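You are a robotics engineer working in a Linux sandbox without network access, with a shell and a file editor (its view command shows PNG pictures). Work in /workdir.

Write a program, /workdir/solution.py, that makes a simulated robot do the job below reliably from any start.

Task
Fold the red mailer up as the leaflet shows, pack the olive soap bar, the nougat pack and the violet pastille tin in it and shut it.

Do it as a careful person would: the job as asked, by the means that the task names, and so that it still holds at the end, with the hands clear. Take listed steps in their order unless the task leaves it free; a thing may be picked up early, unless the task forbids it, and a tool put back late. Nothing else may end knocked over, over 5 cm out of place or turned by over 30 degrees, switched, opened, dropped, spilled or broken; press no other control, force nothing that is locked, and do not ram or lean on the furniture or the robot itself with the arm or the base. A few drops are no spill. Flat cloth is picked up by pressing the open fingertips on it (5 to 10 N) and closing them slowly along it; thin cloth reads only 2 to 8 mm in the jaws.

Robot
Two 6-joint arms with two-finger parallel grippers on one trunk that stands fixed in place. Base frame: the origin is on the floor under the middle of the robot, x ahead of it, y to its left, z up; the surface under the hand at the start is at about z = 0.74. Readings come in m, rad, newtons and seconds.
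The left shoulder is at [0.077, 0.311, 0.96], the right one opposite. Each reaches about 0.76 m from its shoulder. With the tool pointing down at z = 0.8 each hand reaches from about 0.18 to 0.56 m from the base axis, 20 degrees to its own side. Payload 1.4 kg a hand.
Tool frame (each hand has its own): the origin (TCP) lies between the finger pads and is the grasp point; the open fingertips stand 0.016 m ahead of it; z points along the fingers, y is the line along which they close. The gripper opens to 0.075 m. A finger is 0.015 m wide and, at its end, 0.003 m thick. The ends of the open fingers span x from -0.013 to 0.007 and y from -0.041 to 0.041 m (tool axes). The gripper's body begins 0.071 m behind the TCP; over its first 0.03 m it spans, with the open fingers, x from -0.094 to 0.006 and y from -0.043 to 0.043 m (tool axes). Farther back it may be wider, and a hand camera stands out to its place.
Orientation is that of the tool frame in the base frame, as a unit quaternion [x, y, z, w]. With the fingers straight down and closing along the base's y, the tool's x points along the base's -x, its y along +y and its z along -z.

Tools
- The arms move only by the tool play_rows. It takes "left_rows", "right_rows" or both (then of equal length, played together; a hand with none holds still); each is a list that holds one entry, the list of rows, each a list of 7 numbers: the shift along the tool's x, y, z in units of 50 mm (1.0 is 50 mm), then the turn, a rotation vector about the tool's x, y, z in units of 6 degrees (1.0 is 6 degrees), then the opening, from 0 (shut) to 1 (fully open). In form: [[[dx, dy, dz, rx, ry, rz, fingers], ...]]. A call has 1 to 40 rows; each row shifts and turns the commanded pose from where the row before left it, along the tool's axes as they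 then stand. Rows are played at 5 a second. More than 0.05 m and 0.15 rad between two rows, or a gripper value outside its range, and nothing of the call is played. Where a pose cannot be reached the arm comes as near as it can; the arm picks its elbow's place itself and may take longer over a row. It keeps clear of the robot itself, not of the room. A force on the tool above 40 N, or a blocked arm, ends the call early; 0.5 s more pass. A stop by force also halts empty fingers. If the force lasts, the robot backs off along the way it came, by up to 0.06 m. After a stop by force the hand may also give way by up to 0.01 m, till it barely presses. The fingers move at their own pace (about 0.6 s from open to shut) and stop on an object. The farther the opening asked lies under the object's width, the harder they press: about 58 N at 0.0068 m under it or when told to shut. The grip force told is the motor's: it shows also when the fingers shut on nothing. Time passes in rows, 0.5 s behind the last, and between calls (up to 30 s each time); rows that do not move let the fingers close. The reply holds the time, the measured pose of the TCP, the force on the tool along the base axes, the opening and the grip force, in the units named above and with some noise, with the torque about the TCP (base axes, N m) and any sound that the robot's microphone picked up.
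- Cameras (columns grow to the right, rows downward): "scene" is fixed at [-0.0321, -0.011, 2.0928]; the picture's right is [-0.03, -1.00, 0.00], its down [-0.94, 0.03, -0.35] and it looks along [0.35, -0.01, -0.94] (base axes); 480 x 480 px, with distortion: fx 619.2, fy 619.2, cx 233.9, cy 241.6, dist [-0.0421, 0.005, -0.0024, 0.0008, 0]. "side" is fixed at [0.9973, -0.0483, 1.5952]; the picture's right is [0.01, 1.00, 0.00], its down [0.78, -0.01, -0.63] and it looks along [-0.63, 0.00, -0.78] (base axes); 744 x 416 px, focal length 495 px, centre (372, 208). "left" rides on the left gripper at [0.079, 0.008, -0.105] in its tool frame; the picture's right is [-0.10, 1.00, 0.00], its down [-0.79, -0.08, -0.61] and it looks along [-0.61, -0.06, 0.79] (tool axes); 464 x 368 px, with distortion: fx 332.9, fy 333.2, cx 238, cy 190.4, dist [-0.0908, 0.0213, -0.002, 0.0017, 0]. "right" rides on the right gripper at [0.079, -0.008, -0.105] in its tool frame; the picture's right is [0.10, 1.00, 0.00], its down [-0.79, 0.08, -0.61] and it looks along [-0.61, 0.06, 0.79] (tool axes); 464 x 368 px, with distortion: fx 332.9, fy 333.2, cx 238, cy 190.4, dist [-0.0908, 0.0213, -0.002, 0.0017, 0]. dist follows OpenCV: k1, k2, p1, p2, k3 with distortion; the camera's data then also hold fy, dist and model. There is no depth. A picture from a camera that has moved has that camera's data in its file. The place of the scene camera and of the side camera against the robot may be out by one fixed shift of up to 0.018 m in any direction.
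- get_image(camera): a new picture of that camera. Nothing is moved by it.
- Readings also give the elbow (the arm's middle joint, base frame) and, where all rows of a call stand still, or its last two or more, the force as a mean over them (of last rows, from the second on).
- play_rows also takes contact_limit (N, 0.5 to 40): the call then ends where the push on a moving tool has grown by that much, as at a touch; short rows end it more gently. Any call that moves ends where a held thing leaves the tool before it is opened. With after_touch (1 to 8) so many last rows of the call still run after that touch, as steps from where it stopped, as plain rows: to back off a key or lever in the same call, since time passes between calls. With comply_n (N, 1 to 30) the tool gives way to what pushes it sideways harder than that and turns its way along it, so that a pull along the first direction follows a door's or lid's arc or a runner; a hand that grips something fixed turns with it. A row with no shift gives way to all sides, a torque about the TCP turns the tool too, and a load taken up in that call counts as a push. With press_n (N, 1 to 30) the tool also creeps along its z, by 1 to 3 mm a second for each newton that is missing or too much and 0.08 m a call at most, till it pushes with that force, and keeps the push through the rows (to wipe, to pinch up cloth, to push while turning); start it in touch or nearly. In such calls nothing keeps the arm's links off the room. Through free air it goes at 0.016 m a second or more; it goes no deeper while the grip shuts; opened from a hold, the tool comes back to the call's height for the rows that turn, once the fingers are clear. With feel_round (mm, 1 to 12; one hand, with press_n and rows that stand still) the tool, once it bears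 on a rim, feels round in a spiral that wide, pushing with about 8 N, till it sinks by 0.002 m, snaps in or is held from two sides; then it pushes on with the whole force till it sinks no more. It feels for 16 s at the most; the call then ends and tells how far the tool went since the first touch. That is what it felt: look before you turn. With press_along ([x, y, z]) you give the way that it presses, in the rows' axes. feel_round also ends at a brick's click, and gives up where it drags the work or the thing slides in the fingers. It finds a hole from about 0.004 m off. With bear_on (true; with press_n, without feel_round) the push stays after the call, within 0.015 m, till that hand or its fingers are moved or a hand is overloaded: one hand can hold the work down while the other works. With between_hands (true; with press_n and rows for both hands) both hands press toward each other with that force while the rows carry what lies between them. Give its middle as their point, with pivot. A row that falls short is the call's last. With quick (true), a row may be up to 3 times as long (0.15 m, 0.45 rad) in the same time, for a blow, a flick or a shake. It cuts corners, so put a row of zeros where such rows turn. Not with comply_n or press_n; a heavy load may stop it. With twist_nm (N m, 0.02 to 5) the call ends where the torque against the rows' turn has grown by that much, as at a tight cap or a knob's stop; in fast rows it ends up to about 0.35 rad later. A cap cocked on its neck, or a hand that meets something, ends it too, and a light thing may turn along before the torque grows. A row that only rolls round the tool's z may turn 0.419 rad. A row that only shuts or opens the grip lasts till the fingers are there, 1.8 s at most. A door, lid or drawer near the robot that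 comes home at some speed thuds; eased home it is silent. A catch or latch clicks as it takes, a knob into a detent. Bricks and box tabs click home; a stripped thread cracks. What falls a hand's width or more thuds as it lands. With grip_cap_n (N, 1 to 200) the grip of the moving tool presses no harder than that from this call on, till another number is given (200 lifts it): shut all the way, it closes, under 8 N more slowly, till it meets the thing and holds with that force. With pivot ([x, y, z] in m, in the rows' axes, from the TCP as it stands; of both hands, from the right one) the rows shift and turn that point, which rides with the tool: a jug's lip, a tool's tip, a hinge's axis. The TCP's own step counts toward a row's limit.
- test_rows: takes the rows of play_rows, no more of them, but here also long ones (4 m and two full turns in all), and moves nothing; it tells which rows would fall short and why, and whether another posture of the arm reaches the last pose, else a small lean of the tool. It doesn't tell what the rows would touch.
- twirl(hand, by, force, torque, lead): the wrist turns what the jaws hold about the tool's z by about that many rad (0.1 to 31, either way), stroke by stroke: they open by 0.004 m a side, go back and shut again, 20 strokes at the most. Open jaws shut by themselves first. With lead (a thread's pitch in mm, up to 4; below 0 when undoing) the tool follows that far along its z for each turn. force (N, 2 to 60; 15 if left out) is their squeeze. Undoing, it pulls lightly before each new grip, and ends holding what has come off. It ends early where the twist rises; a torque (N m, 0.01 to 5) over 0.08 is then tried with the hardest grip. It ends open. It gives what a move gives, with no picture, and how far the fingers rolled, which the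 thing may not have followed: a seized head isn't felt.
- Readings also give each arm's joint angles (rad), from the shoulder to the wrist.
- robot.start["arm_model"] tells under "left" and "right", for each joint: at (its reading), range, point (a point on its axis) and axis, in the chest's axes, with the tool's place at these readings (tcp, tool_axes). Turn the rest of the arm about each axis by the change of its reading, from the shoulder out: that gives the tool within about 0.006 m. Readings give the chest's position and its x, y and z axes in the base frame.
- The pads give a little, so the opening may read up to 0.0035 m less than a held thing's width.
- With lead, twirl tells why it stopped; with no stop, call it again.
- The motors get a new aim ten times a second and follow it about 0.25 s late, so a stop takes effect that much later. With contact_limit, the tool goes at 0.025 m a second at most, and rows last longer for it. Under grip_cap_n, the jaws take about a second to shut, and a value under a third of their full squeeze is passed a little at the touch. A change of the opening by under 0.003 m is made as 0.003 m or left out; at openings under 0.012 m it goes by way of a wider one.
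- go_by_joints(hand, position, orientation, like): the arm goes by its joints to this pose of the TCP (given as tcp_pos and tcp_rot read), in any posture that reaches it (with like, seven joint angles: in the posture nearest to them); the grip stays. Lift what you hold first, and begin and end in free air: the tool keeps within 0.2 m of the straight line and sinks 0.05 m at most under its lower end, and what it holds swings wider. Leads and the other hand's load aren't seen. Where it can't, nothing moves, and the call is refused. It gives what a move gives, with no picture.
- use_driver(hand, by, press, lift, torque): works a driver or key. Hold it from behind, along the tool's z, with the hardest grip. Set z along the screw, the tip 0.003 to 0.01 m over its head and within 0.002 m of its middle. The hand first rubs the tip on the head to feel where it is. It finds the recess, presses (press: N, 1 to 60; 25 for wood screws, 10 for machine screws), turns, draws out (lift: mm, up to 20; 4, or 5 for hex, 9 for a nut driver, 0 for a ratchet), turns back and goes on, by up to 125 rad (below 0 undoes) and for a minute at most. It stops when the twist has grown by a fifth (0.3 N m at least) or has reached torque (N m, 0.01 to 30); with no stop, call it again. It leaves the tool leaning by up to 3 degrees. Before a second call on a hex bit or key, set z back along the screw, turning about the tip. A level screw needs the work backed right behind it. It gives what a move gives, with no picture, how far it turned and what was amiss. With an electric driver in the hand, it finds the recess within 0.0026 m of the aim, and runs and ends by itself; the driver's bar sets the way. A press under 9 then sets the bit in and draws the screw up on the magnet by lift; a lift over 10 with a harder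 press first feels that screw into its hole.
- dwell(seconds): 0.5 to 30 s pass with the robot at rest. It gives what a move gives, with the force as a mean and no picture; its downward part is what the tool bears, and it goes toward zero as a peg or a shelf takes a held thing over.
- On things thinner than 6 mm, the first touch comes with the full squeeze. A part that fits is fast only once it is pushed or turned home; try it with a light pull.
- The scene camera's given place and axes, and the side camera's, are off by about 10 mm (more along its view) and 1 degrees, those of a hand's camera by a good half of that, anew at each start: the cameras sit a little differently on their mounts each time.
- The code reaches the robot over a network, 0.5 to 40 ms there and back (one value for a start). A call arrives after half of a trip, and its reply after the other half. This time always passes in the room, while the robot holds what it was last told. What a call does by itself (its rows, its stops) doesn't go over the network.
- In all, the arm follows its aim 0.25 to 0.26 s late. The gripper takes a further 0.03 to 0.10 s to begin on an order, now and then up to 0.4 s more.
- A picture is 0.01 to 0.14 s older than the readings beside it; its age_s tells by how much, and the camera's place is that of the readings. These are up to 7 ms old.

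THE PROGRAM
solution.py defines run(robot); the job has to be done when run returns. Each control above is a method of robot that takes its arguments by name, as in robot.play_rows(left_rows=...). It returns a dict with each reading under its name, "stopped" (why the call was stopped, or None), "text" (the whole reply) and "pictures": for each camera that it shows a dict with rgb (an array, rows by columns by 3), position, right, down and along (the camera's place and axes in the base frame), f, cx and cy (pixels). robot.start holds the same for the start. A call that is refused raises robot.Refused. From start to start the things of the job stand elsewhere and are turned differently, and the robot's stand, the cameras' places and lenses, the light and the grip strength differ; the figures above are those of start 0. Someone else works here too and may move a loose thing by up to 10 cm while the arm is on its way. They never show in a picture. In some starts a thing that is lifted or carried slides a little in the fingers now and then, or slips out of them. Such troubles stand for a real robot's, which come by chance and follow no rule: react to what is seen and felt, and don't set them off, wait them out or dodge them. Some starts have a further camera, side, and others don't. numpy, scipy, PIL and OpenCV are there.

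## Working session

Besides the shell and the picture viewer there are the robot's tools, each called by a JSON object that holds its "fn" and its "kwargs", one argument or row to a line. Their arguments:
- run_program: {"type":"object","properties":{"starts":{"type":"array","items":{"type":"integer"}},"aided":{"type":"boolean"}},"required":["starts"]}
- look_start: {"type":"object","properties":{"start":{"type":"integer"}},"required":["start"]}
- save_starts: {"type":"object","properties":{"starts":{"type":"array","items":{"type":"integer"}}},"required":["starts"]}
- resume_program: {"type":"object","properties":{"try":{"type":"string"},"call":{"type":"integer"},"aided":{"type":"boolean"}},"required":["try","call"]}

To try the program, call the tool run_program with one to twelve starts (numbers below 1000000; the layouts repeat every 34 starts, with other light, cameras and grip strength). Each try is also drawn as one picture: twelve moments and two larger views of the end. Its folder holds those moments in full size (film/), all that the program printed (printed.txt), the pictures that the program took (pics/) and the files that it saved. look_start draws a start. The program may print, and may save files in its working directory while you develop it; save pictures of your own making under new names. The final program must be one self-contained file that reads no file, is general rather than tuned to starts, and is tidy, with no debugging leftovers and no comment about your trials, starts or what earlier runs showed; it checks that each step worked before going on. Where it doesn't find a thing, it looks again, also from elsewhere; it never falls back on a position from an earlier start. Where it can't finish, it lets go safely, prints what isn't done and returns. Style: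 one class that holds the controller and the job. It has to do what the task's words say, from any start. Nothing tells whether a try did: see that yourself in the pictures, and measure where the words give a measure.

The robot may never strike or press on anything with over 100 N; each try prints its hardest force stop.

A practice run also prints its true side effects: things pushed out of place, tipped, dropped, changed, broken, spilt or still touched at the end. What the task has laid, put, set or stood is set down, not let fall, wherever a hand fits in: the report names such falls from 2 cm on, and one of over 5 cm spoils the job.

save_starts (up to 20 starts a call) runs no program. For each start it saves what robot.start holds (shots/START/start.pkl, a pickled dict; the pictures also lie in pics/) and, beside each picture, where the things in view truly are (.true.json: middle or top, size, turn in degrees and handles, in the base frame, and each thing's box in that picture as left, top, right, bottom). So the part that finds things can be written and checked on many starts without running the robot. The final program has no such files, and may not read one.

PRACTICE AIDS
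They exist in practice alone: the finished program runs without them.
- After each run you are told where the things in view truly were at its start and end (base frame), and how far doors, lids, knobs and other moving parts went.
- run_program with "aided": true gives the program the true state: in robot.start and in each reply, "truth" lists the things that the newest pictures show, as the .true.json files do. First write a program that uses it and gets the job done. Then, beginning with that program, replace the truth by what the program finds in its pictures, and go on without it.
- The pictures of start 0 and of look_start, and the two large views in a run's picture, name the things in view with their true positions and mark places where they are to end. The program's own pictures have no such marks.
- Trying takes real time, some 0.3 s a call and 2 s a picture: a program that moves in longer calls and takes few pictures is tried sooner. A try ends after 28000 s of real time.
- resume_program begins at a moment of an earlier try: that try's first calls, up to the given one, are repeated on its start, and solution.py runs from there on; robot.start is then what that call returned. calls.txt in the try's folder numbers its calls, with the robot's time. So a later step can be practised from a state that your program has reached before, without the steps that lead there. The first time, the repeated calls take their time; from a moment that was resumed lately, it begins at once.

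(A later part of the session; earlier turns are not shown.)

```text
truly, parts that move: red mailer left inner wall turns from 90 (shut) to 0 (open) degrees: 0 at the start, 0 to 0 on the way, 0 at the end; red mailer left lid wing turns from 90 (shut) to 0 (open) degrees: 0 at the start, 0 to 0 on the way, 0 at the end; red mailer left wall top turns from 90 (shut) to 0 (open) degrees: 0 at the start, 0 to 0 on the way, 0 at the end; red mailer left front ear turns from 90 (shut) to 0 (open) degrees: -0 at the start, -0 to 0.6 on the way, 0 at the end; red mailer left outer wall turns from 90 (shut) to 0 (open) degrees: -0 at the start, -0 to -0 on the way, -0 at the end; red mailer tuck flap turns from 90 (shut) to 0 (open) degrees: -0 at the start, -0 to -0 on the way, 0 at the end; red mailer left back ear turns from 90 (shut) to 0 (open) degrees: 0 at the start, 0 to 0 on the way, -0 at the end; red mailer lid turns from 90 (shut) to 0 (open) degrees: -0 at the start, -0 to -0 on the way, 0 at the end

start 6813: the program ran to its end; ended at 202 s after 133 calls; force stops 0; side effects: none; picture: runs/090_start6813/film.png
truly, at the start (base frame, m): red mailer middle [0.485, 0.033, 0.741], turned 65.0 degrees; olive soap bar middle [0.378, 0.28, 0.748], turned 36.0 degrees; red mailer inside top [0.481, 0.034, 0.743], turned 65.0 degrees; nougat pack middle [0.473, -0.257, 0.748], turned 125.0 degrees; violet pastille tin middle [0.275, 0.278, 0.748], turned -39.0 degrees; red mailer tuck flap middle [0.258, 0.137, 0.741], turned to -0.0 degrees (shut 90.0, open 0.0); red mailer lid middle [0.331, 0.103, 0.741], turned to -0.0 degrees (shut 90.0, open 0.0); red mailer right lid wing middle [0.375, 0.199, 0.741], turned to 0.0 degrees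 (shut 90.0, open 0.0); red mailer left lid wing middle [0.287, 0.008, 0.741], turned to 0.0 degrees (shut 90.0, open 0.0); red mailer left back ear middle [0.361, -0.036, 0.741], turned to 0.0 degrees (shut 90.0, open 0.0); red mailer back wall middle [0.407, 0.068, 0.741], turned to -0.0 degrees (shut 90.0, open 0.0); red mailer right back ear middle [0.456, 0.171, 0.741], turned to 0.0 degrees (shut 90.0, open 0.0); red mailer left inner wall middle [0.404, -0.144, 0.741], turned to 0.0 degrees (shut 90.0, open 0.0); red mailer left wall top middle [0.419, -0.113, 0.741], turned to 0.0 degrees (shut 90.0, open 0.0); red mailer left outer wall middle [0.433, -0.081, 0.741], turned to -0.0 degrees (shut 90.0, open 0.0); red mailer right outer wall middle [0.537, 0.146, 0.741], turned to -0.0 degrees (shut 90.0, open 0.0)
truly, at the end (base frame, m): red mailer middle [0.42, 0.058, 0.742], turned -158.0 degrees; olive soap bar middle [0.571, 0.298, 0.748], turned 70.0 degrees; red mailer inside top [0.421, 0.055, 0.743], turned -158.0 degrees; nougat pack middle [0.473, -0.257, 0.748], turned 125.0 degrees; violet pastille tin middle [0.275, 0.278, 0.748], turned -39.0 degrees; small tower leg middle [0.299, -0.496, 0.766], turned 0.0 degrees; small tower leg middle [0.299, -0.553, 0.766], turned -90.0 degrees; red mailer front wall middle [0.387, 0.137, 0.742], turned to 0.0 degrees (shut 90.0, open 0.0); small tower leg middle [0.305, -0.433, 0.766], turned 90.0 degrees; red mailer right front ear middle [0.282, 0.093, 0.742], turned to 1.2 degrees (shut 90.0, open 0.0); red mailer left front ear middle [0.493, 0.179, 0.742], turned to 0.0 degrees (shut 90.0, open 0.0); small tower leg middle [0.299, -0.364, 0.766], turned -90.0 degrees
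truly, parts that move: red mailer tuck flap turns from 90 (shut) to 0 (open) degrees: -0 at the start, -0 to 0.1 on the way, 0.1 at the end; red mailer lid turns from 90 (shut) to 0 (open) degrees: -0 at the start, -0 to 0.2 on the way, 0 at the end; red mailer right lid wing turns from 90 (shut) to 0 (open) degrees: 0 at the start, 0 to 0 on the way, 0 at the end; red mailer left lid wing turns from 90 (shut) to 0 (open) degrees: 0 at the start, -0.1 to 0.2 on the way, 0.2 at the end; red mailer left back ear turns from 90 (shut) to 0 (open) degrees: 0 at the start, 0 to 0.1 on the way, 0.1 at the end; red mailer back wall turns from 90 (shut) to 0 (open) degrees: -0 at the start, -0 to -0 on the way, -0 at the end; red mailer right back ear turns from 90 (shut) to 0 (open) degrees: 0 at the start, 0 to 0.5 on the way, 0.4 at the end; red mailer left inner wall turns from 90 (shut) to 0 (open) degrees: 0 at the start, 0 to 0 on the way, 0 at the end

start 6814: the program ran to its end; ended at 239 s after 170 calls; force stops 0; side effects: none; picture: runs/090_start6814/film.png
truly, at the start (base frame, m): red mailer middle [0.531, -0.176, 0.741], turned 76.0 degrees; olive soap bar middle [0.439, 0.082, 0.748], turned 155.0 degrees; red mailer inside top [0.527, -0.175, 0.743], turned 76.0 degrees; nougat pack middle [0.414, -0.389, 0.748], turned 52.0 degrees; violet pastille tin middle [0.537, 0.171, 0.748], turned 47.0 degrees; red mailer left lid wing middle [0.341, -0.238, 0.741], turned to 0.0 degrees (shut 90.0, open 0.0); red mailer left back ear middle [0.423, -0.267, 0.741], turned to 0.0 degrees (shut 90.0, open 0.0); red mailer lid middle [0.366, -0.136, 0.741], turned to -0.0 degrees (shut 90.0, open 0.0); red mailer tuck flap middle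 [0.288, -0.117, 0.741], turned to -0.0 degrees (shut 90.0, open 0.0); red mailer back wall middle [0.448, -0.156, 0.741], turned to -0.0 degrees (shut 90.0, open 0.0); small tower leg middle [0.349, -0.464, 0.766], turned -90.0 degrees; red mailer left outer wall middle [0.502, -0.298, 0.741], turned to -0.0 degrees (shut 90.0, open 0.0); red mailer left wall top middle [0.493, -0.331, 0.741], turned to 0.0 degrees (shut 90.0, open 0.0); red mailer left inner wall middle [0.485, -0.365, 0.741], turned to 0.0 degrees (shut 90.0, open 0.0); red mailer right lid wing middle [0.391, -0.034, 0.741], turned to 0.0 degrees (shut 90.0, open 0.0); tower arch middle [0.418, -0.485, 0.762], turned -90.0 degrees
truly, at the end (base frame, m): red mailer middle [0.418, -0.041, 0.742], turned -158.0 degrees; olive soap bar middle [0.671, -0.379, 0.748], turned 89.0 degrees; red mailer inside top [0.419, -0.044, 0.743], turned -158.0 degrees; nougat pack middle [0.351, -0.386, 0.748], turned 69.0 degrees; violet pastille tin middle [0.572, 0.2, 0.749], turned 43.0 degrees; small tower leg middle [0.349, -0.464, 0.766], turned -90.0 degrees; small tower leg middle [0.355, -0.533, 0.766], turned 90.0 degrees; tower arch middle [0.418, -0.485, 0.762], turned -90.0 degrees; small tower leg middle [0.349, -0.596, 0.766], turned 0.0 degrees; tower arch middle [0.418, -0.57, 0.762], turned -90.0 degrees; tower arch middle [0.47, -0.485, 0.762], turned -90.0 degrees; small tower leg middle [0.349, -0.653, 0.766], turned -90.0 degrees; tower arch middle [0.47, -0.57, 0.762], turned -90.0 degrees; red mailer right lid wing middle [0.382, -0.237, 0.742], turned to 0.0 degrees (shut 90.0, open 0.0); large tower leg middle [0.547, -0.481, 0.773], turned 180.0 degrees; narrow tower shaft middle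 [0.39, -0.71, 0.761], turned -90.0 degrees
truly, parts that move: red mailer left lid wing turns from 90 (shut) to 0 (open) degrees: 0 at the start, 0 to 0 on the way, 0 at the end; red mailer left back ear turns from 90 (shut) to 0 (open) degrees: 0 at the start, 0 to 0 on the way, 0 at the end; red mailer lid turns from 90 (shut) to 0 (open) degrees: -0 at the start, -0 to -0 on the way, 0 at the end; red mailer tuck flap turns from 90 (shut) to 0 (open) degrees: -0 at the start, -0 to -0 on the way, 0 at the end; red mailer back wall turns from 90 (shut) to 0 (open) degrees: -0 at the start, -0 to -0 on the way, -0 at the end; red mailer left outer wall turns from 90 (shut) to 0 (open) degrees: -0 at the start, -0 to -0 on the way, -0 at the end; red mailer left wall top turns from 90 (shut) to 0 (open) degrees: 0 at the start, 0 to 0.2 on the way, 0.2 at the end; red mailer left inner wall turns from 90 (shut) to 0 (open) degrees: 0 at the start, 0 to 0 on the way, 0 at the end

start 3415: the program ran to its end; ended at 166 s after 95 calls; force stops 0; side effects: none; picture: runs/090_start3415/film.png
truly, at the start (base frame, m): red mailer middle [0.355, -0.054, 0.741], turned -61.0 degrees; olive soap bar middle [0.279, 0.228, 0.748], turned 19.0 degrees; red mailer inside top [0.358, -0.052, 0.743], turned -61.0 degrees; nougat pack middle [0.569, -0.164, 0.748], turned -170.0 degrees; violet pastille tin middle [0.601, 0.228, 0.748], turned 90.0 degrees; red mailer right front ear middle [0.336, -0.194, 0.741], turned to -0.0 degrees (shut 90.0, open 0.0); red mailer right outer wall middle [0.415, -0.164, 0.741], turned to -0.0 degrees (shut 90.0, open 0.0); red mailer right wall top middle [0.432, -0.194, 0.741], turned to 0.0 degrees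 (shut 90.0, open 0.0); red mailer front wall middle [0.28, -0.095, 0.741], turned to 0.0 degrees (shut 90.0, open 0.0); red mailer right inner wall middle [0.448, -0.224, 0.741], turned to 0.0 degrees (shut 90.0, open 0.0); red mailer right back ear middle [0.483, -0.113, 0.741], turned to 0.0 degrees (shut 90.0, open 0.0); red mailer left inner wall middle [0.262, 0.116, 0.741], turned to 0.0 degrees (shut 90.0, open 0.0); red mailer left wall top middle [0.278, 0.086, 0.741], turned to 0.0 degrees (shut 90.0, open 0.0); red mailer left back ear middle [0.374, 0.086, 0.741], turned to 0.0 degrees (shut 90.0, open 0.0); red mailer left outer wall middle [0.295, 0.055, 0.741], turned to -0.0 degrees (shut 90.0, open 0.0); red mailer back wall middle [0.43, -0.013, 0.741], turned to -0.0 degrees (shut 90.0, open 0.0)
truly, at the end (base frame, m): red mailer middle [0.415, 0.009, 0.742], turned -154.0 degrees; olive soap bar middle [0.279, 0.228, 0.748], turned 19.0 degrees; red mailer inside top [0.417, 0.006, 0.743], turned -154.0 degrees; nougat pack middle [0.491, -0.316, 0.748], turned 90.0 degrees; violet pastille tin middle [0.601, 0.228, 0.748], turned 90.0 degrees; small tower leg middle [0.299, -0.414, 0.766], turned -90.0 degrees; small tower leg middle [0.305, -0.483, 0.766], turned 90.0 degrees; tower arch middle [0.368, -0.435, 0.762], turned -90.0 degrees; small tower leg middle [0.299, -0.546, 0.766], turned 0.0 degrees; tower arch middle [0.368, -0.52, 0.762], turned -90.0 degrees; tower arch middle [0.42, -0.435, 0.762], turned -90.0 degrees; small tower leg middle [0.299, -0.603, 0.766], turned -90.0 degrees; tower arch middle [0.42, -0.52, 0.762], turned -90.0 degrees; large tower leg middle [0.497, -0.431, 0.773], turned 180.0 degrees; large tower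 leg middle [0.487, -0.517, 0.773], turned -90.0 degrees; narrow tower shaft middle [0.34, -0.66, 0.761], turned -90.0 degrees
truly, parts that move: red mailer right front ear turns from 90 (shut) to 0 (open) degrees: -0 at the start, -0 to -0 on the way, 0 at the end; red mailer right outer wall turns from 90 (shut) to 0 (open) degrees: -0 at the start, -0 to -0 on the way, -0 at the end; red mailer right wall top turns from 90 (shut) to 0 (open) degrees: 0 at the start, 0 to 0 on the way, 0 at the end; red mailer front wall turns from 90 (shut) to 0 (open) degrees: 0 at the start, 0 to 0 on the way, -0 at the end; red mailer right inner wall turns from 90 (shut) to 0 (open) degrees: 0 at the start, 0 to 0 on the way, 0 at the end; red mailer right back ear turns from 90 (shut) to 0 (open) degrees: 0 at the start, 0 to 0.1 on the way, 0 at the end; red mailer left inner wall turns from 90 (shut) to 0 (open) degrees: 0 at the start, 0 to 0 on the way, 0 at the end; red mailer left wall top turns from 90 (shut) to 0 (open) degrees: 0 at the start, 0 to 0 on the way, 0 at the end

start 3418: the program ran to its end; ended at 409 s after 270 calls; force stops 0; side effects: none; picture: runs/090_start3418/film.png
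truly, at the start (base frame, m): red mailer middle [0.465, 0.078, 0.741], turned -95.0 degrees; olive soap bar middle [0.739, 0.255, 0.748], turned -54.0 degrees; red mailer inside top [0.469, 0.078, 0.743], turned -95.0 degrees; nougat pack middle [0.687, -0.244, 0.748], turned -126.0 degrees; violet pastille tin middle [0.607, 0.302, 0.748], turned 111.0 degrees; red mailer right front ear middle [0.371, -0.027, 0.741], turned to -0.0 degrees (shut 90.0, open 0.0); red mailer right wall top middle [0.451, -0.081, 0.741], turned to 0.0 degrees (shut 90.0, open 0.0); red mailer right inner wall middle [0.448, -0.115, 0.741], turned to 0.0 degrees (shut 90.0, open 0.0); red mailer right outer wall middle [0.454, -0.046, 0.741], turned to -0.0 degrees (shut 90.0, open 0.0); red mailer left front ear middle [0.392, 0.199, 0.741], turned to -0.0 degrees (shut 90.0, open 0.0); red mailer front wall middle [0.38, 0.086, 0.741], turned to -0.0 degrees (shut 90.0, open 0.0); red mailer left wall top middle [0.48, 0.237, 0.741], turned to 0.0 degrees (shut 90.0, open 0.0); red mailer left outer wall middle [0.477, 0.203, 0.741], turned to -0.0 degrees (shut 90.0, open 0.0); red mailer left inner wall middle [0.483, 0.272, 0.741], turned to 0.0 degrees (shut 90.0, open 0.0); red mailer right back ear middle [0.539, -0.043, 0.741], turned to 0.0 degrees (shut 90.0, open 0.0); small tower leg middle [0.449, -0.314, 0.766], turned -90.0 degrees
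truly, at the end (base frame, m): red mailer middle [0.452, 0.1, 0.742], turned -153.0 degrees; olive soap bar middle [0.739, 0.255, 0.748], turned -54.0 degrees; red mailer inside top [0.454, 0.096, 0.743], turned -153.0 degrees; nougat pack middle [0.687, -0.244, 0.748], turned -126.0 degrees; violet pastille tin middle [0.628, 0.341, 0.749], turned 105.0 degrees; small tower leg middle [0.449, -0.446, 0.766], turned 0.0 degrees; small tower leg middle [0.449, -0.503, 0.766], turned -90.0 degrees; small tower leg middle [0.455, -0.383, 0.766], turned 90.0 degrees; small tower leg middle [0.449, -0.314, 0.766], turned -90.0 degrees; tower arch middle [0.518, -0.42, 0.762], turned -90.0 degrees; narrow tower shaft middle [0.49, -0.56, 0.761], turned -90.0 degrees; tower arch middle [0.518, -0.335, 0.762], turned -90.0 degrees; tower arch middle [0.57, -0.42, 0.762], turned -90.0 degrees; tower arch middle [0.57, -0.335, 0.762], turned -90.0 degrees; large tower leg middle [0.637, -0.417, 0.773], turned -90.0 degrees
truly, parts that move: red mailer right front ear turns from 90 (shut) to 0 (open) degrees: -0 at the start, -0 to -0 on the way, 0 at the end; red mailer right wall top turns from 90 (shut) to 0 (open) degrees: 0 at the start, 0 to 0.1 on the way, 0.1 at the end; red mailer right inner wall turns from 90 (shut) to 0 (open) degrees: 0 at the start, 0 to 0 on the way, 0 at the end; red mailer right outer wall turns from 90 (shut) to 0 (open) degrees: -0 at the start, -0.1 to 0.1 on the way, 0.1 at the end; red mailer left front ear turns from 90 (shut) to 0 (open) degrees: -0 at the start, -0 to 2.2 on the way, 0.4 at the end; red mailer front wall turns from 90 (shut) to 0 (open) degrees: -0 at the start, -0 to 0.1 on the way, 0.1 at the end; red mailer left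 wall top turns from 90 (shut) to 0 (open) degrees: 0 at the start, 0 to 0.5 on the way, 0.1 at the end; red mailer left outer wall turns from 90 (shut) to 0 (open) degrees: -0 at the start, -0.1 to -0 on the way, -0 at the end
Not done: turning the blank, and all that comes after it.

start 3432: the program ran to its end; ended at 118 s after 63 calls; force stops 0; side effects: none; picture: runs/090_start3432/film.png
truly, at the start (base frame, m): red mailer middle [0.5, -0.054, 0.741], turned 153.0 degrees; olive soap bar middle [0.646, 0.085, 0.748], turned -105.0 degrees; red mailer inside top [0.498, -0.058, 0.743], turned 153.0 degrees; nougat pack middle [0.49, -0.426, 0.748], turned -83.0 degrees; violet pastille tin middle [0.394, 0.142, 0.748], turned 63.0 degrees; red mailer right lid wing middle [0.329, -0.157, 0.741], turned to 0.0 degrees (shut 90.0, open 0.0); red mailer lid middle [0.422, -0.205, 0.741], turned to -0.0 degrees (shut 90.0, open 0.0); red mailer tuck flap middle [0.386, -0.276, 0.741], turned to -0.0 degrees (shut 90.0, open 0.0); red mailer right back ear middle [0.36, -0.077, 0.741], turned to 0.0 degrees (shut 90.0, open 0.0); red mailer back wall middle [0.461, -0.13, 0.741], turned to -0.0 degrees (shut 90.0, open 0.0); red mailer left lid wing middle [0.516, -0.253, 0.741], turned to 0.0 degrees (shut 90.0, open 0.0); red mailer right inner wall middle [0.327, 0.035, 0.741], turned to -0.0 degrees (shut 90.0, open 0.0); red mailer right outer wall middle [0.388, 0.003, 0.741], turned to -0.0 degrees (shut 90.0, open 0.0); red mailer right wall top middle [0.357, 0.019, 0.741], turned to -0.0 degrees (shut 90.0, open 0.0); red mailer left back ear middle [0.562, -0.181, 0.741], turned to 0.0 degrees (shut 90.0, open 0.0);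 red mailer right front ear middle [0.437, 0.073, 0.741], turned to -0.0 degrees (shut 90.0, open 0.0)
truly, at the end (base frame, m): red mailer middle [0.442, -0.079, 0.742], turned -158.0 degrees; olive soap bar middle [0.646, 0.085, 0.748], turned -105.0 degrees; red mailer inside top [0.444, -0.083, 0.743], turned -158.0 degrees; nougat pack middle [0.49, -0.426, 0.748], turned -83.0 degrees; violet pastille tin middle [0.394, 0.142, 0.748], turned 63.0 degrees
truly, parts that move: red mailer right lid wing turns from 90 (shut) to 0 (open) degrees: 0 at the start, 0 to 0 on the way, 0 at the end; red mailer lid turns from 90 (shut) to 0 (open) degrees: -0 at the start, -0 to -0 on the way, 0 at the end; red mailer tuck flap turns from 90 (shut) to 0 (open) degrees: -0 at the start, -0 to -0 on the way, 0 at the end; red mailer right back ear turns from 90 (shut) to 0 (open) degrees: 0 at the start, 0 to 0 on the way, 0 at the end; red mailer back wall turns from 90 (shut) to 0 (open) degrees: -0 at the start, -0 to -0 on the way, -0 at the end; red mailer left lid wing turns from 90 (shut) to 0 (open) degrees: 0 at the start, 0 to 0 on the way, 0 at the end; red mailer right inner wall turns from 90 (shut) to 0 (open) degrees: -0 at the start, -0 to -0 on the way, -0 at the end; red mailer right outer wall turns from 90 (shut) to 0 (open) degrees: -0 at the start, -0 to -0 on the way, -0 at the end

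start 6833: the program ran to its end; ended at 249 s after 175 calls; force stops 0; side effects: none; picture: runs/090_start6833/film.png
truly, at the start (base frame, m): red mailer middle [0.492, -0.077, 0.741], turned 10.0 degrees; olive soap bar middle [0.309, 0.22, 0.748], turned 145.0 degrees; red mailer inside top [0.491, -0.073, 0.743], turned 10.0 degrees; nougat pack middle [0.442, -0.261, 0.748], turned 69.0 degrees; violet pastille tin middle [0.457, 0.266, 0.748], turned -7.0 degrees; red mailer left lid wing middle [0.359, 0.072, 0.741], turned to 0.0 degrees (shut 90.0, open 0.0); red mailer left inner wall middle [0.301, -0.111, 0.741], turned to 0.0 degrees (shut 90.0, open 0.0); red mailer left wall top middle [0.335, -0.105, 0.741], turned to 0.0 degrees (shut 90.0, open 0.0); red mailer left outer wall middle [0.369, -0.099, 0.741], turned to -0.0 degrees (shut 90.0, open 0.0); red mailer left front ear middle [0.395, -0.179, 0.741], turned to -0.0 degrees (shut 90.0, open 0.0); red mailer tuck flap middle [0.449, 0.169, 0.741], turned to -0.0 degrees (shut 90.0, open 0.0); red mailer left back ear middle [0.365, -0.014, 0.741], turned to 0.0 degrees (shut 90.0, open 0.0); red mailer lid middle [0.463, 0.09, 0.741], turned to -0.0 degrees (shut 90.0, open 0.0); red mailer back wall middle [0.477, 0.008, 0.741], turned to -0.0 degrees (shut 90.0, open 0.0); red mailer front wall middle [0.507, -0.161, 0.741], turned to 0.0 degrees (shut 90.0, open 0.0); small tower leg middle [0.299, -0.364, 0.766], turned -90.0 degrees
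truly, at the end (base frame, m): red mailer middle [0.406, 0.054, 0.742], turned -150.0 degrees; olive soap bar middle [0.318, 0.268, 0.748], turned 130.0 degrees; red mailer inside top [0.408, 0.051, 0.743], turned -150.0 degrees; nougat pack middle [0.357, -0.279, 0.748], turned 70.0 degrees; violet pastille tin middle [0.466, 0.3, 0.749], turned -12.0 degrees; small tower leg middle [0.299, -0.496, 0.766], turned 0.0 degrees; small tower leg middle [0.299, -0.553, 0.766], turned -90.0 degrees; red mailer front wall middle [0.363, 0.128, 0.742], turned to 0.0 degrees (shut 90.0, open 0.0); red mailer left front ear middle [0.462, 0.184, 0.742], turned to 0.0 degrees (shut 90.0, open 0.0); small tower leg middle [0.305, -0.433, 0.766], turned 90.0 degrees; small tower leg middle [0.299, -0.364, 0.766], turned -90.0 degrees; red mailer right front ear middle [0.266, 0.07, 0.742], turned to 0.0 degrees (shut 90.0, open 0.0)
truly, parts that move: red mailer left lid wing turns from 90 (shut) to 0 (open) degrees: 0 at the start, 0 to 0 on the way, 0 at the end; red mailer left inner wall turns from 90 (shut) to 0 (open) degrees: 0 at the start, 0 to 0 on the way, 0 at the end; red mailer left wall top turns from 90 (shut) to 0 (open) degrees: 0 at the start, 0 to 0.1 on the way, 0.1 at the end; red mailer left outer wall turns from 90 (shut) to 0 (open) degrees: -0 at the start, -0 to 0.1 on the way, -0 at the end; red mailer left front ear turns from 90 (shut) to 0 (open) degrees: -0 at the start, -0 to 1.3 on the way, 0 at the end; red mailer tuck flap turns from 90 (shut) to 0 (open) degrees: -0 at the start, -0 to -0 on the way, 0 at the end; red mailer left back ear turns from 90 (shut) to 0 (open) degrees: 0 at the start, 0 to 0.1 on the way, 0 at the end; red mailer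 lid turns from 90 (shut) to 0 (open) degrees: -0 at the start, -0 to -0 on the way, 0 at the end

start 3402: the program ran to its end; ended at 210 s after 125 calls; force stops 0; side effects: none; picture: runs/090_start3402/film.png
truly, at the start (base frame, m): red mailer middle [0.31, -0.009, 0.741], turned -108.0 degrees; olive soap bar middle [0.616, 0.095, 0.748], turned 0.0 degrees; red mailer inside top [0.313, -0.01, 0.743], turned -108.0 degrees; nougat pack middle [0.494, -0.346, 0.748], turned 44.0 degrees; violet pastille tin middle [0.473, 0.099, 0.748], turned -156.0 degrees; red mailer left outer wall middle [0.348, 0.11, 0.741], turned to -0.0 degrees (shut 90.0, open 0.0); red mailer right back ear middle [0.354, -0.143, 0.741], turned to 0.0 degrees (shut 90.0, open 0.0); red mailer left wall top middle [0.359, 0.143, 0.741], turned to 0.0 degrees (shut 90.0, open 0.0); red mailer left front ear middle [0.265, 0.125, 0.741], turned to -0.0 degrees (shut 90.0, open 0.0); red mailer right lid wing middle [0.438, -0.161, 0.741], turned to 0.0 degrees (shut 90.0, open 0.0); red mailer left inner wall middle [0.37, 0.176, 0.741], turned to 0.0 degrees (shut 90.0, open 0.0); red mailer right outer wall middle [0.271, -0.128, 0.741], turned to -0.0 degrees (shut 90.0, open 0.0); red mailer right wall top middle [0.26, -0.161, 0.741], turned to 0.0 degrees (shut 90.0, open 0.0); red mailer left back ear middle [0.425, 0.073, 0.741], turned to 0.0 degrees (shut 90.0, open 0.0); red mailer right inner wall middle [0.25, -0.193, 0.741], turned to 0.0 degrees (shut 90.0, open 0.0); red mailer front wall middle [0.229, 0.018, 0.741], turned to 0.0 degrees (shut 90.0, open 0.0)
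truly, at the end (base frame, m): red mailer middle [0.406, -0.023, 0.742], turned -152.0 degrees; olive soap bar middle [0.606, 0.176, 0.748], turned 44.0 degrees; red mailer inside top [0.408, -0.027, 0.743], turned -152.0 degrees; nougat pack middle [0.489, -0.358, 0.748], turned 109.0 degrees; violet pastille tin middle [0.282, 0.213, 0.749], turned 159.0 degrees; small tower leg middle [0.249, -0.464, 0.766], turned -90.0 degrees; tower arch middle [0.318, -0.485, 0.762], turned -90.0 degrees; small tower leg middle [0.255, -0.533, 0.766], turned 90.0 degrees; tower arch middle [0.37, -0.485, 0.762], turned -90.0 degrees; tower arch middle [0.318, -0.57, 0.762], turned -90.0 degrees; small tower leg middle [0.249, -0.596, 0.766], turned 0.0 degrees; tower arch middle [0.37, -0.57, 0.762], turned -90.0 degrees; large tower leg middle [0.447, -0.481, 0.773], turned 180.0 degrees; small tower leg middle [0.249, -0.653, 0.766], turned -90.0 degrees; large tower leg middle [0.437, -0.567, 0.773], turned -90.0 degrees; large tower leg middle [0.52, -0.491, 0.773], turned 0.0 degrees
truly, parts that move: red mailer left outer wall turns from 90 (shut) to 0 (open) degrees: -0 at the start, -0 to -0 on the way, -0 at the end; red mailer right back ear turns from 90 (shut) to 0 (open) degrees: 0 at the start, 0 to 0 on the way, 0 at the end; red mailer left wall top turns from 90 (shut) to 0 (open) degrees: 0 at the start, 0 to 0.1 on the way, 0.1 at the end; red mailer left front ear turns from 90 (shut) to 0 (open) degrees: -0 at the start, -0 to 0.1 on the way, 0 at the end; red mailer right lid wing turns from 90 (shut) to 0 (open) degrees: 0 at the start, 0 to 0 on the way, 0 at the end; red mailer left inner wall turns from 90 (shut) to 0 (open) degrees: 0 at the start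, 0 to 0 on the way, 0 at the end; red mailer right outer wall turns from 90 (shut) to 0 (open) degrees: -0 at the start, -0 to -0 on the way, 0 at the end; red mailer right wall top turns from 90 (shut) to 0 (open) degrees: 0 at the start, 0 to 0 on the way, 0 at the end

start 3410: the program ran to its end; ended at 153 s after 94 calls; force stops 0; side effects: none; picture: runs/090_start3410/film.png
truly, at the start (base frame, m): red mailer middle [0.328, 0.044, 0.741], turned -86.0 degrees; olive soap bar middle [0.47, 0.3, 0.748], turned -91.0 degrees; red mailer inside top [0.332, 0.044, 0.743], turned -86.0 degrees; nougat pack middle [0.406, -0.271, 0.748], turned -111.0 degrees; violet pastille tin middle [0.466, 0.207, 0.748], turned -25.0 degrees; red mailer left wall top middle [0.318, 0.204, 0.741], turned to 0.0 degrees (shut 90.0, open 0.0); red mailer left inner wall middle [0.316, 0.238, 0.741], turned to 0.0 degrees (shut 90.0, open 0.0); red mailer left outer wall middle [0.321, 0.169, 0.741], turned to -0.0 degrees (shut 90.0, open 0.0); red mailer right front ear middle [0.251, -0.075, 0.741], turned to -0.0 degrees (shut 90.0, open 0.0); red mailer left back ear middle [0.405, 0.163, 0.741], turned to 0.0 degrees (shut 90.0, open 0.0); red mailer right outer wall middle [0.336, -0.081, 0.741], turned to -0.0 degrees (shut 90.0, open 0.0); red mailer left front ear middle [0.237, 0.153, 0.741], turned to -0.0 degrees (shut 90.0, open 0.0); red mailer right wall top middle [0.338, -0.115, 0.741], turned to 0.0 degrees (shut 90.0, open 0.0); red mailer front wall middle [0.243, 0.039, 0.741], turned to 0.0 degrees (shut 90.0, open 0.0); red mailer right inner wall middle [0.34, -0.15, 0.741], turned to 0.0 degrees (shut 90.0, open 0.0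); red mailer right back ear middle [0.419, -0.064, 0.741], turned to 0.0 degrees (shut 90.0, open 0.0)
truly, at the end (base frame, m): red mailer middle [0.41, 0.059, 0.742], turned -156.0 degrees; olive soap bar middle [0.47, 0.3, 0.748], turned -91.0 degrees; red mailer inside top [0.412, 0.055, 0.743], turned -156.0 degrees; nougat pack middle [0.406, -0.271, 0.748], turned -111.0 degrees; violet pastille tin middle [0.58, 0.278, 0.749], turned -30.0 degrees; small tower leg middle [0.249, -0.496, 0.766], turned 0.0 degrees; small tower leg middle [0.249, -0.553, 0.766], turned -90.0 degrees; small tower leg middle [0.255, -0.433, 0.766], turned 90.0 degrees; small tower leg middle [0.249, -0.364, 0.766], turned -90.0 degrees; red mailer front wall middle [0.375, 0.136, 0.742], turned to 0.0 degrees (shut 90.0, open 0.0); narrow tower shaft middle [0.29, -0.61, 0.761], turned -90.0 degrees; red mailer left front ear middle [0.479, 0.182, 0.742], turned to -0.0 degrees (shut 90.0, open 0.0); tower arch middle [0.318, -0.47, 0.762], turned -90.0 degrees; red mailer right front ear middle [0.272, 0.089, 0.742], turned to 0.0 degrees (shut 90.0, open 0.0); tower arch middle [0.318, -0.385, 0.762], turned -90.0 degrees
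truly, parts that move: red mailer left wall top turns from 90 (shut) to 0 (open) degrees: 0 at the start, 0 to 0.2 on the way, 0.2 at the end; red mailer left inner wall turns from 90 (shut) to 0 (open) degrees: 0 at the start, 0 to 0 on the way, -0 at the end; red mailer left outer wall turns from 90 (shut) to 0 (open) degrees: -0 at the start, -0 to -0 on the way, -0 at the end; red mailer right front ear turns from 90 (shut) to 0 (open) degrees: -0 at the start, -0 to -0 on the way, 0 at the end; red mailer left back ear turns from 90 (shut) to 0 (open) degrees: 0 at the start, 0 to 0 on the way, 0 at the end; red mailer right outer wall turns from 90 (shut) to 0 (open) degrees: -0 at the start, -0 to -0 on the way, 0 at the end; red mailer left front ear turns from 90 (shut) to 0 (open) degrees: -0 at the start, -0 to 0.2 on the way, -0 at the end; red mailer right wall top turns from 90 (shut) to 0 (open) degrees: 0 at the start, 0 to 0.1 on the way, 0.1 at the end
```

```bash
cd /workdir && dev/dg 090 | sed -E 's/ ax\[[^]]*\]//g' | cut -c1-470
```

```text
== 090_start3402
#100 8 l(-61, 145) r(223, -84) -18->-66; l(-1 1 z1) r(3 -7 z1) off(-6 4 6); l(1 2 z2) r(1 -5 z1) off(-15 1 6); l(-2 1 z2) r(3 -5 z1) off(-21 3 8); l(-17 -4 z2) r(1 -3 z1) off(-3 7 3) 
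== 090_start3403
#116 11 l(223, -84) r(-61, 145) 114->159; l(-2 -1 z1) r(-3 -3 z1) off(3 -6 -1); l(-3 -3 z2) r(-2 -1 z1) off(-15 -6 -4); l(-3 -1 z2) r(-2 1 z1) off(-17 -8 -5) 
#138 12 l(61, -145) r(-112, 0) 154->242; l(-1 5 z1) r(-1 7 z-0) off(-5 -3 -6); l(0 5 z1) r(-1 6 z0) off(-1 -2 -5); l(2 5 z3) r(-5 5 z-1) off(8 -2 -3); l(4 6 z2) r(-5 6 z-0) off(12 -0 -3); l(5 8 z3) r(-6 8 z-1) off(13 2 -3); l(5 7 z3) r(-5 8 z-0) off(11 5 -4); l(6 6 z3) r(-4 12 z-0) off(11 3 -6); l(4 3 z2) r(-3 10 z0) off(10 2 -5) 
#174 13 l(-112, 0) r(61, 145) -123->-66; l(-3 1 z0) r(-7 -2 z-0) off(4 -6 -5); l(-2 0 z1) r(-8 -3 z-1) off(3 -10 -5); l(-1 0 z2) r(-9 -1 z-0) off(5 -11 -5); l(-2 2 z3) r(-8 -1 z-0) off(8 -7 -5) 
== 090_start3409
#57 6 l(-61, 145) r(223, -84) -114->-66; l(-6 4 z-2) r(1 4 z0) off(8 -2 -1); l(-8 3 z-3) r(1 2 z-0) off(7 -0 -1); l(-8 3 z-1) r(1 -2 z0) off(8 0 -0); l(-7 4 z-0) r(-1 -1 z-1) off(8 1 -1) 
== 090_start3410
#58 6 l(-61, 145) r(61, -145) 4->-66; l(-3 2 z1) r(-8 -1 z-1) off(6 -1 1); l(-3 2 z1) r(-8 -1 z-0) off(7 -2 1); l(-3 5 z1) r(-6 -1 z-0) off(5 -2 -1); l(-3 5 z1) r(-6 -1 z0) off(4 -2 0); l(-4 4 z2) r(-7 -1 z1) off(1 -2 1); l(-4 6 z1) r(-4 0 z1) off(-1 -1 -0); l(-5 4 z1) r(-5 -2 z0) off(-1 -0 0); l(-4 6 z1) r(-3 -1 z0) off(-0 -2 0) 
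== 090_start3415
#53 6 l(-112, 0) r(61, -145) 29->-66; l(-1 -2 z1) r(-6 1 z1) off(-1 -3 3); l(-1 -1 z1) r(-5 2 z1) off(-1 -2 3); l(0 -1 z1) r(-4 2 z2) off(-1 -1 1); l(1 -2 z1) r(-5 1 z2) off(-2 0 2); l(0 -4 z1) r(-6 0 z1) off(2 -2 5); l(0 -4 z2) r(-4 -0 z1) off(3 0 4); l(1 -1 z1) r(-3 -0 z2) off(1 2 2); l(3 3 z1) r(-4 -2 z2) off(-4 -1 2) 
== 090_start3418
#58 6 l(-61, 145) r(61, -145) -5->-54; l(2 -1 z-1) r(-9 -4 z-1) off(1 -1 7); l(-1 -2 z-1) r(-8 -3 z-1) off(4 -2 3); l(-1 -2 z-1) r(-9 -3 z0) off(-8 -7 7); l(-2 -1 z-1) r(-7 -3 z0) off(-14 -8 9); l(-3 -2 z-1) r(-8 -2 z1) off(-22 -8 12); l(-2 3 z-1) r(-5 -1 z1) off(-6 -7 3) 
#90 7 l(-61, 145) r(223, -84) -50->-70; l(-2 1 z-0) r(-1 -9 z0) off(-0 -9 4); l(-3 2 z-0) r(-2 -9 z0) off(-8 -7 5); l(-4 2 z-1) r(-2 -7 z1) off(-19 -5 7); l(-4 2 z-2) r(-1 -7 z1) off(-28 -2 9) 
#116 8 l(-61, 145) r(223, -84) -60->-70; l(-2 2 z-1) r(-1 -5 z0) off(-6 -11 1); l(-2 2 z-1) r(-2 -5 z0) off(-14 -11 3); l(-2 0 z-0) r(-2 -6 z0) off(-23 -12 6);! l(-3 1 z-1) r(-1 -6 z0) off(-30 -12 8) 
#141 9 l(-61, 145) r(223, -84) -62->-70; l(-1 1 z-1) r(6 -8 z1) off(-5 -3 2); l(-0 0 z-1) r(5 -9 z0) off(-14 -6 4); l(-2 3 z-1) r(-1 -8 z0) off(-20 -7 5); l(-3 3 z-2) r(-1 -7 z-0) off(-29 -10 7) 
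#166 10 l(-61, 145) r(223, -84) -62->-70; l(0 1 z-1) r(8 -6 z1) off(-5 -5 2); l(-0 -0 z-1) r(7 -7 z0) off(-14 -7 4); l(-0 -1 z-1) r(2 -9 z0) off(-22 -9 6);! l(-2 -2 z-2) r(-0 -9 z1) off(-31 -10 8) 
#190 11 l(-61, 145) r(223, -84) -62->-70; l(-2 1 z-0) r(4 -8 z0) off(-6 -6 2); l(-2 0 z-1) r(3 -8 z0) off(-15 -9 4); l(-2 0 z-1) r(0 -9 z1) off(-23 -11 6); l(-3 1 z-1) r(-0 -9 z0) off(-23 -11 6) 
#215 12 l(-61, 145) r(223, -84) -64->-70; l(-2 2 z-1) r(2 -8 z0) off(-5 -8 1); l(-3 1 z-0) r(0 -8 z1) off(-12 -9 3); l(-4 2 z-1) r(0 -9 z0) off(-18 -12 4); l(-4 1 z-1) r(0 -9 z-0) off(-25 -14 6) 
#241 13 l(-61, 145) r(223, -84) -64->-70; l(-3 4 z-1) r(0 -8 z1) off(-4 0 1); l(-2 3 z-1) r(0 -8 z1) off(-12 -3 3); l(-3 3 z-1) r(-1 -8 z2) off(-18 -7 4); l(-3 2 z-1) r(-0 -9 z1) off(-26 -10 6) 
#268 14 turning blank
== 090_start3432
#36 5 l(-112, 0) r(61, 145) -117->-66; l(-1 -2 z0) r(-9 -1 z-0) off(2 -5 -3); l(0 -5 z1) r(-8 0 z-1) off(-0 -4 -3); l(0 -4 z1) r(-8 1 z-0) off(3 -1 -4); l(-2 -2 z2) r(-8 -1 z-2) off(6 4 -5)
== 090_start6811
#78 7 l(-61, -145) r(223, 84) 163->267; l(-5 4 z-2) r(2 6 z1) off(2 -5 -3); l(-7 0 z-1) r(1 4 z1) off(2 -2 -2); l(-8 2 z0) r(1 4 z1) off(3 -1 -2); l(-6 0 z1) r(-2 1 z1) off(3 -0 -1); l(-6 1 z2) r(-3 -1 z1) off(9 -0 0); l(-6 1 z2) r(-2 2 z1) off(2 0 -2); l(-5 0 z3) r(-4 0 z1) off(-1 -2 -3); l(-6 1 z4) r(-5 1 z0) off(-2 -3 -4); l(-3 2 z4) r(-5 4 z1) off(2 -5 -5); l(-3 4 z4) r(-3 7 z1) off(3 -6 -7) 
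#122 8 l(-61, 145) r(223, -84) -100->-66; l(-8 3 z-1) r(-1 -6 z1) off(12 -3 1); l(-8 3 z-1) r(1 -7 z1) off(12 -3 1); l(-7 4 z-0) r(-0 -7 z0) off(13 -3 1); l(-6 6 z1) r(-2 -6 z1) off(12 -3 0) 
== 090_start6812
#56 6 l(61, 145) r(-61, -145) 88->-21; l(1 -1 z3) r(-0 -6 z-2) off(1 -6 5); l(1 -1 z2) r(-4 -5 z-2) off(7 -7 5); l(3 -1 z2) r(-5 -4 z-1) off(2 -11 4); l(2 -2 z2) r(-6 -4 z-1) off(-5 -14 4); l(1 -3 z2) r(-4 -7 z-1) off(-5 -10 4); l(1 -2 z2) r(-6 -3 z0) off(-7 -9 3); l(-1 -1 z1) r(-6 -4 z0) off(-6 -7 3); l(-4 -2 z0) r(-6 -4 z1) off(-5 -7 3); l(-4 -1 z0) r(-7 -4 z2) off(-4 -7 2) 
#97 7 l(-61, 145) r(61, -145) -19->-66; l(0 -5 z1) r(-9 -1 z0) off(-7 -5 6); l(0 -3 z2) r(-9 2 z1) off(-16 -12 8); l(-1 2 z1) r(-8 2 z1) off(-9 -8 3); l(-3 3 z0) r(-8 -1 z1) off(-3 -6 1) 
== 090_start6813
#57 6 l(-61, -145) r(223, 84) 155->271 U| ~ UNREACH left [.6131 .147 .752] -.05835 [.328 1.337 487 1.109 134 -1.789] U| ~ UNREACH left [.6131 .147 .752] -.05835 [.328 1.337 487 1.109 134 -1.789] U| ~ UNREACH left [.6131 .147 .752] -.05835 [.328 1.337 487 1.109 134 -1.789] U| drag l(-6 7 z-1) r(1 5 z1) off(2 -4 -4); l(-7 4 z-0) r(1 2 z1) off(6 -2 -2); l(-7 4 z0) r(1 4 z2) off(5 -0 -2); l(-6 3 z1) r(1 4 z1) off(4 3 -2); l(-4 2 z1) r(-2 -0 z2) off(4 1 -0); l(-3 1 z2) r
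#105 7 l(-61, 145) r(61, -145) -97->-66; l(1 13 z-1) r(4 2 z1) off(10 -2 -6); l(-1 11 z-0) r(0 -0 z2) off(8 1 -7); l(-1 8 z-0) r(-1 -0 z2) off(5 4 -6); l(-2 9 z0) r(-1 0 z2) off(11 -2 -3) 
== 090_start6814
#100 8 l(61, -145) r(-61, 145) 166->246; l(4 5 z1) r(-7 1 z2) off(6 -3 -0); l(4 3 z2) r(-10 -1 z1) off(11 -2 -1); l(4 4 z3) r(-7 0 z0) off(12 1 -2); l(4 4 z3) r(-6 1 z0) off(13 4 -3); l(4 4 z4) r(-5 2 z-1) off(12 7 -3); l(4 4 z4) r(-4 5 z-0) off(8 7 -1); l(3 5 z3) r(-2 6 z-2) off(0 7 -1); l(2 2 z4) r(-3 6 z-2) off(2 6 -1) 
#139 9 l(-112, 0) r(61, -145) -115->-66; l(1 12 z2) r(3 -1 z1) off(7 -2 -4); l(1 10 z2) r(2 -1 z1) off(6 -1 -4); l(1 10 z3) r(1 0 z1) off(10 -1 -6); l(0 6 z4) r(-1 1 z2) off(11 -2 -4) 
== 090_start6833
#96 8 l(61, 145) r(-61, -145) 100->-18; l(4 -4 z1) r(3 -10 z-3) off(3 4 5); l(4 -3 z1) r(-1 -7 z-3) off(3 1 4); l(3 -1 z0) r(-2 -5 z-2) off(3 -2 4); l(1 1 z0) r(-3 -3 z-1) off(2 -2 2); l(2 -0 z0) r(-4 -3 z0) off(-3 -7 5); l(-1 0 z-0) r(-4 -0 z1) off(-1 -2 4); l(-4 -1 z-1) r(-2 -0 z3) off(4 2 4); l(-4 -5 z-0) r(-11 -15 z6) off(-3 -0 8);! l(-3 -6 z-0) r(-13 -40 z6) off(-2 -8 13) 
#137 9 l(-61, 145) r(61, -145) -5->-66; l(-1 2 z1) r(-9 -2 z-1) off(11 -1 3); l(0 2 z1) r(-9 -1 z-0) off(2 -6 4); l(0 1 z1) r(-8 -0 z-0) off(-4 -6 5); l(-1 0 z1) r(-9 -2 z1) off(-7 -7 7); l(-2 0 z1) r(-8 -2 z1) off(-11 -7 7); l(-2 1 z1) r(-7 -1 z1) off(-13 -6 7); l(-2 -1 z0) r(-7 -2 z1) off(-13 -6 6); l(-2 -1 z-0) r(-6 -1 z2) off(-13 -5 6) 
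```

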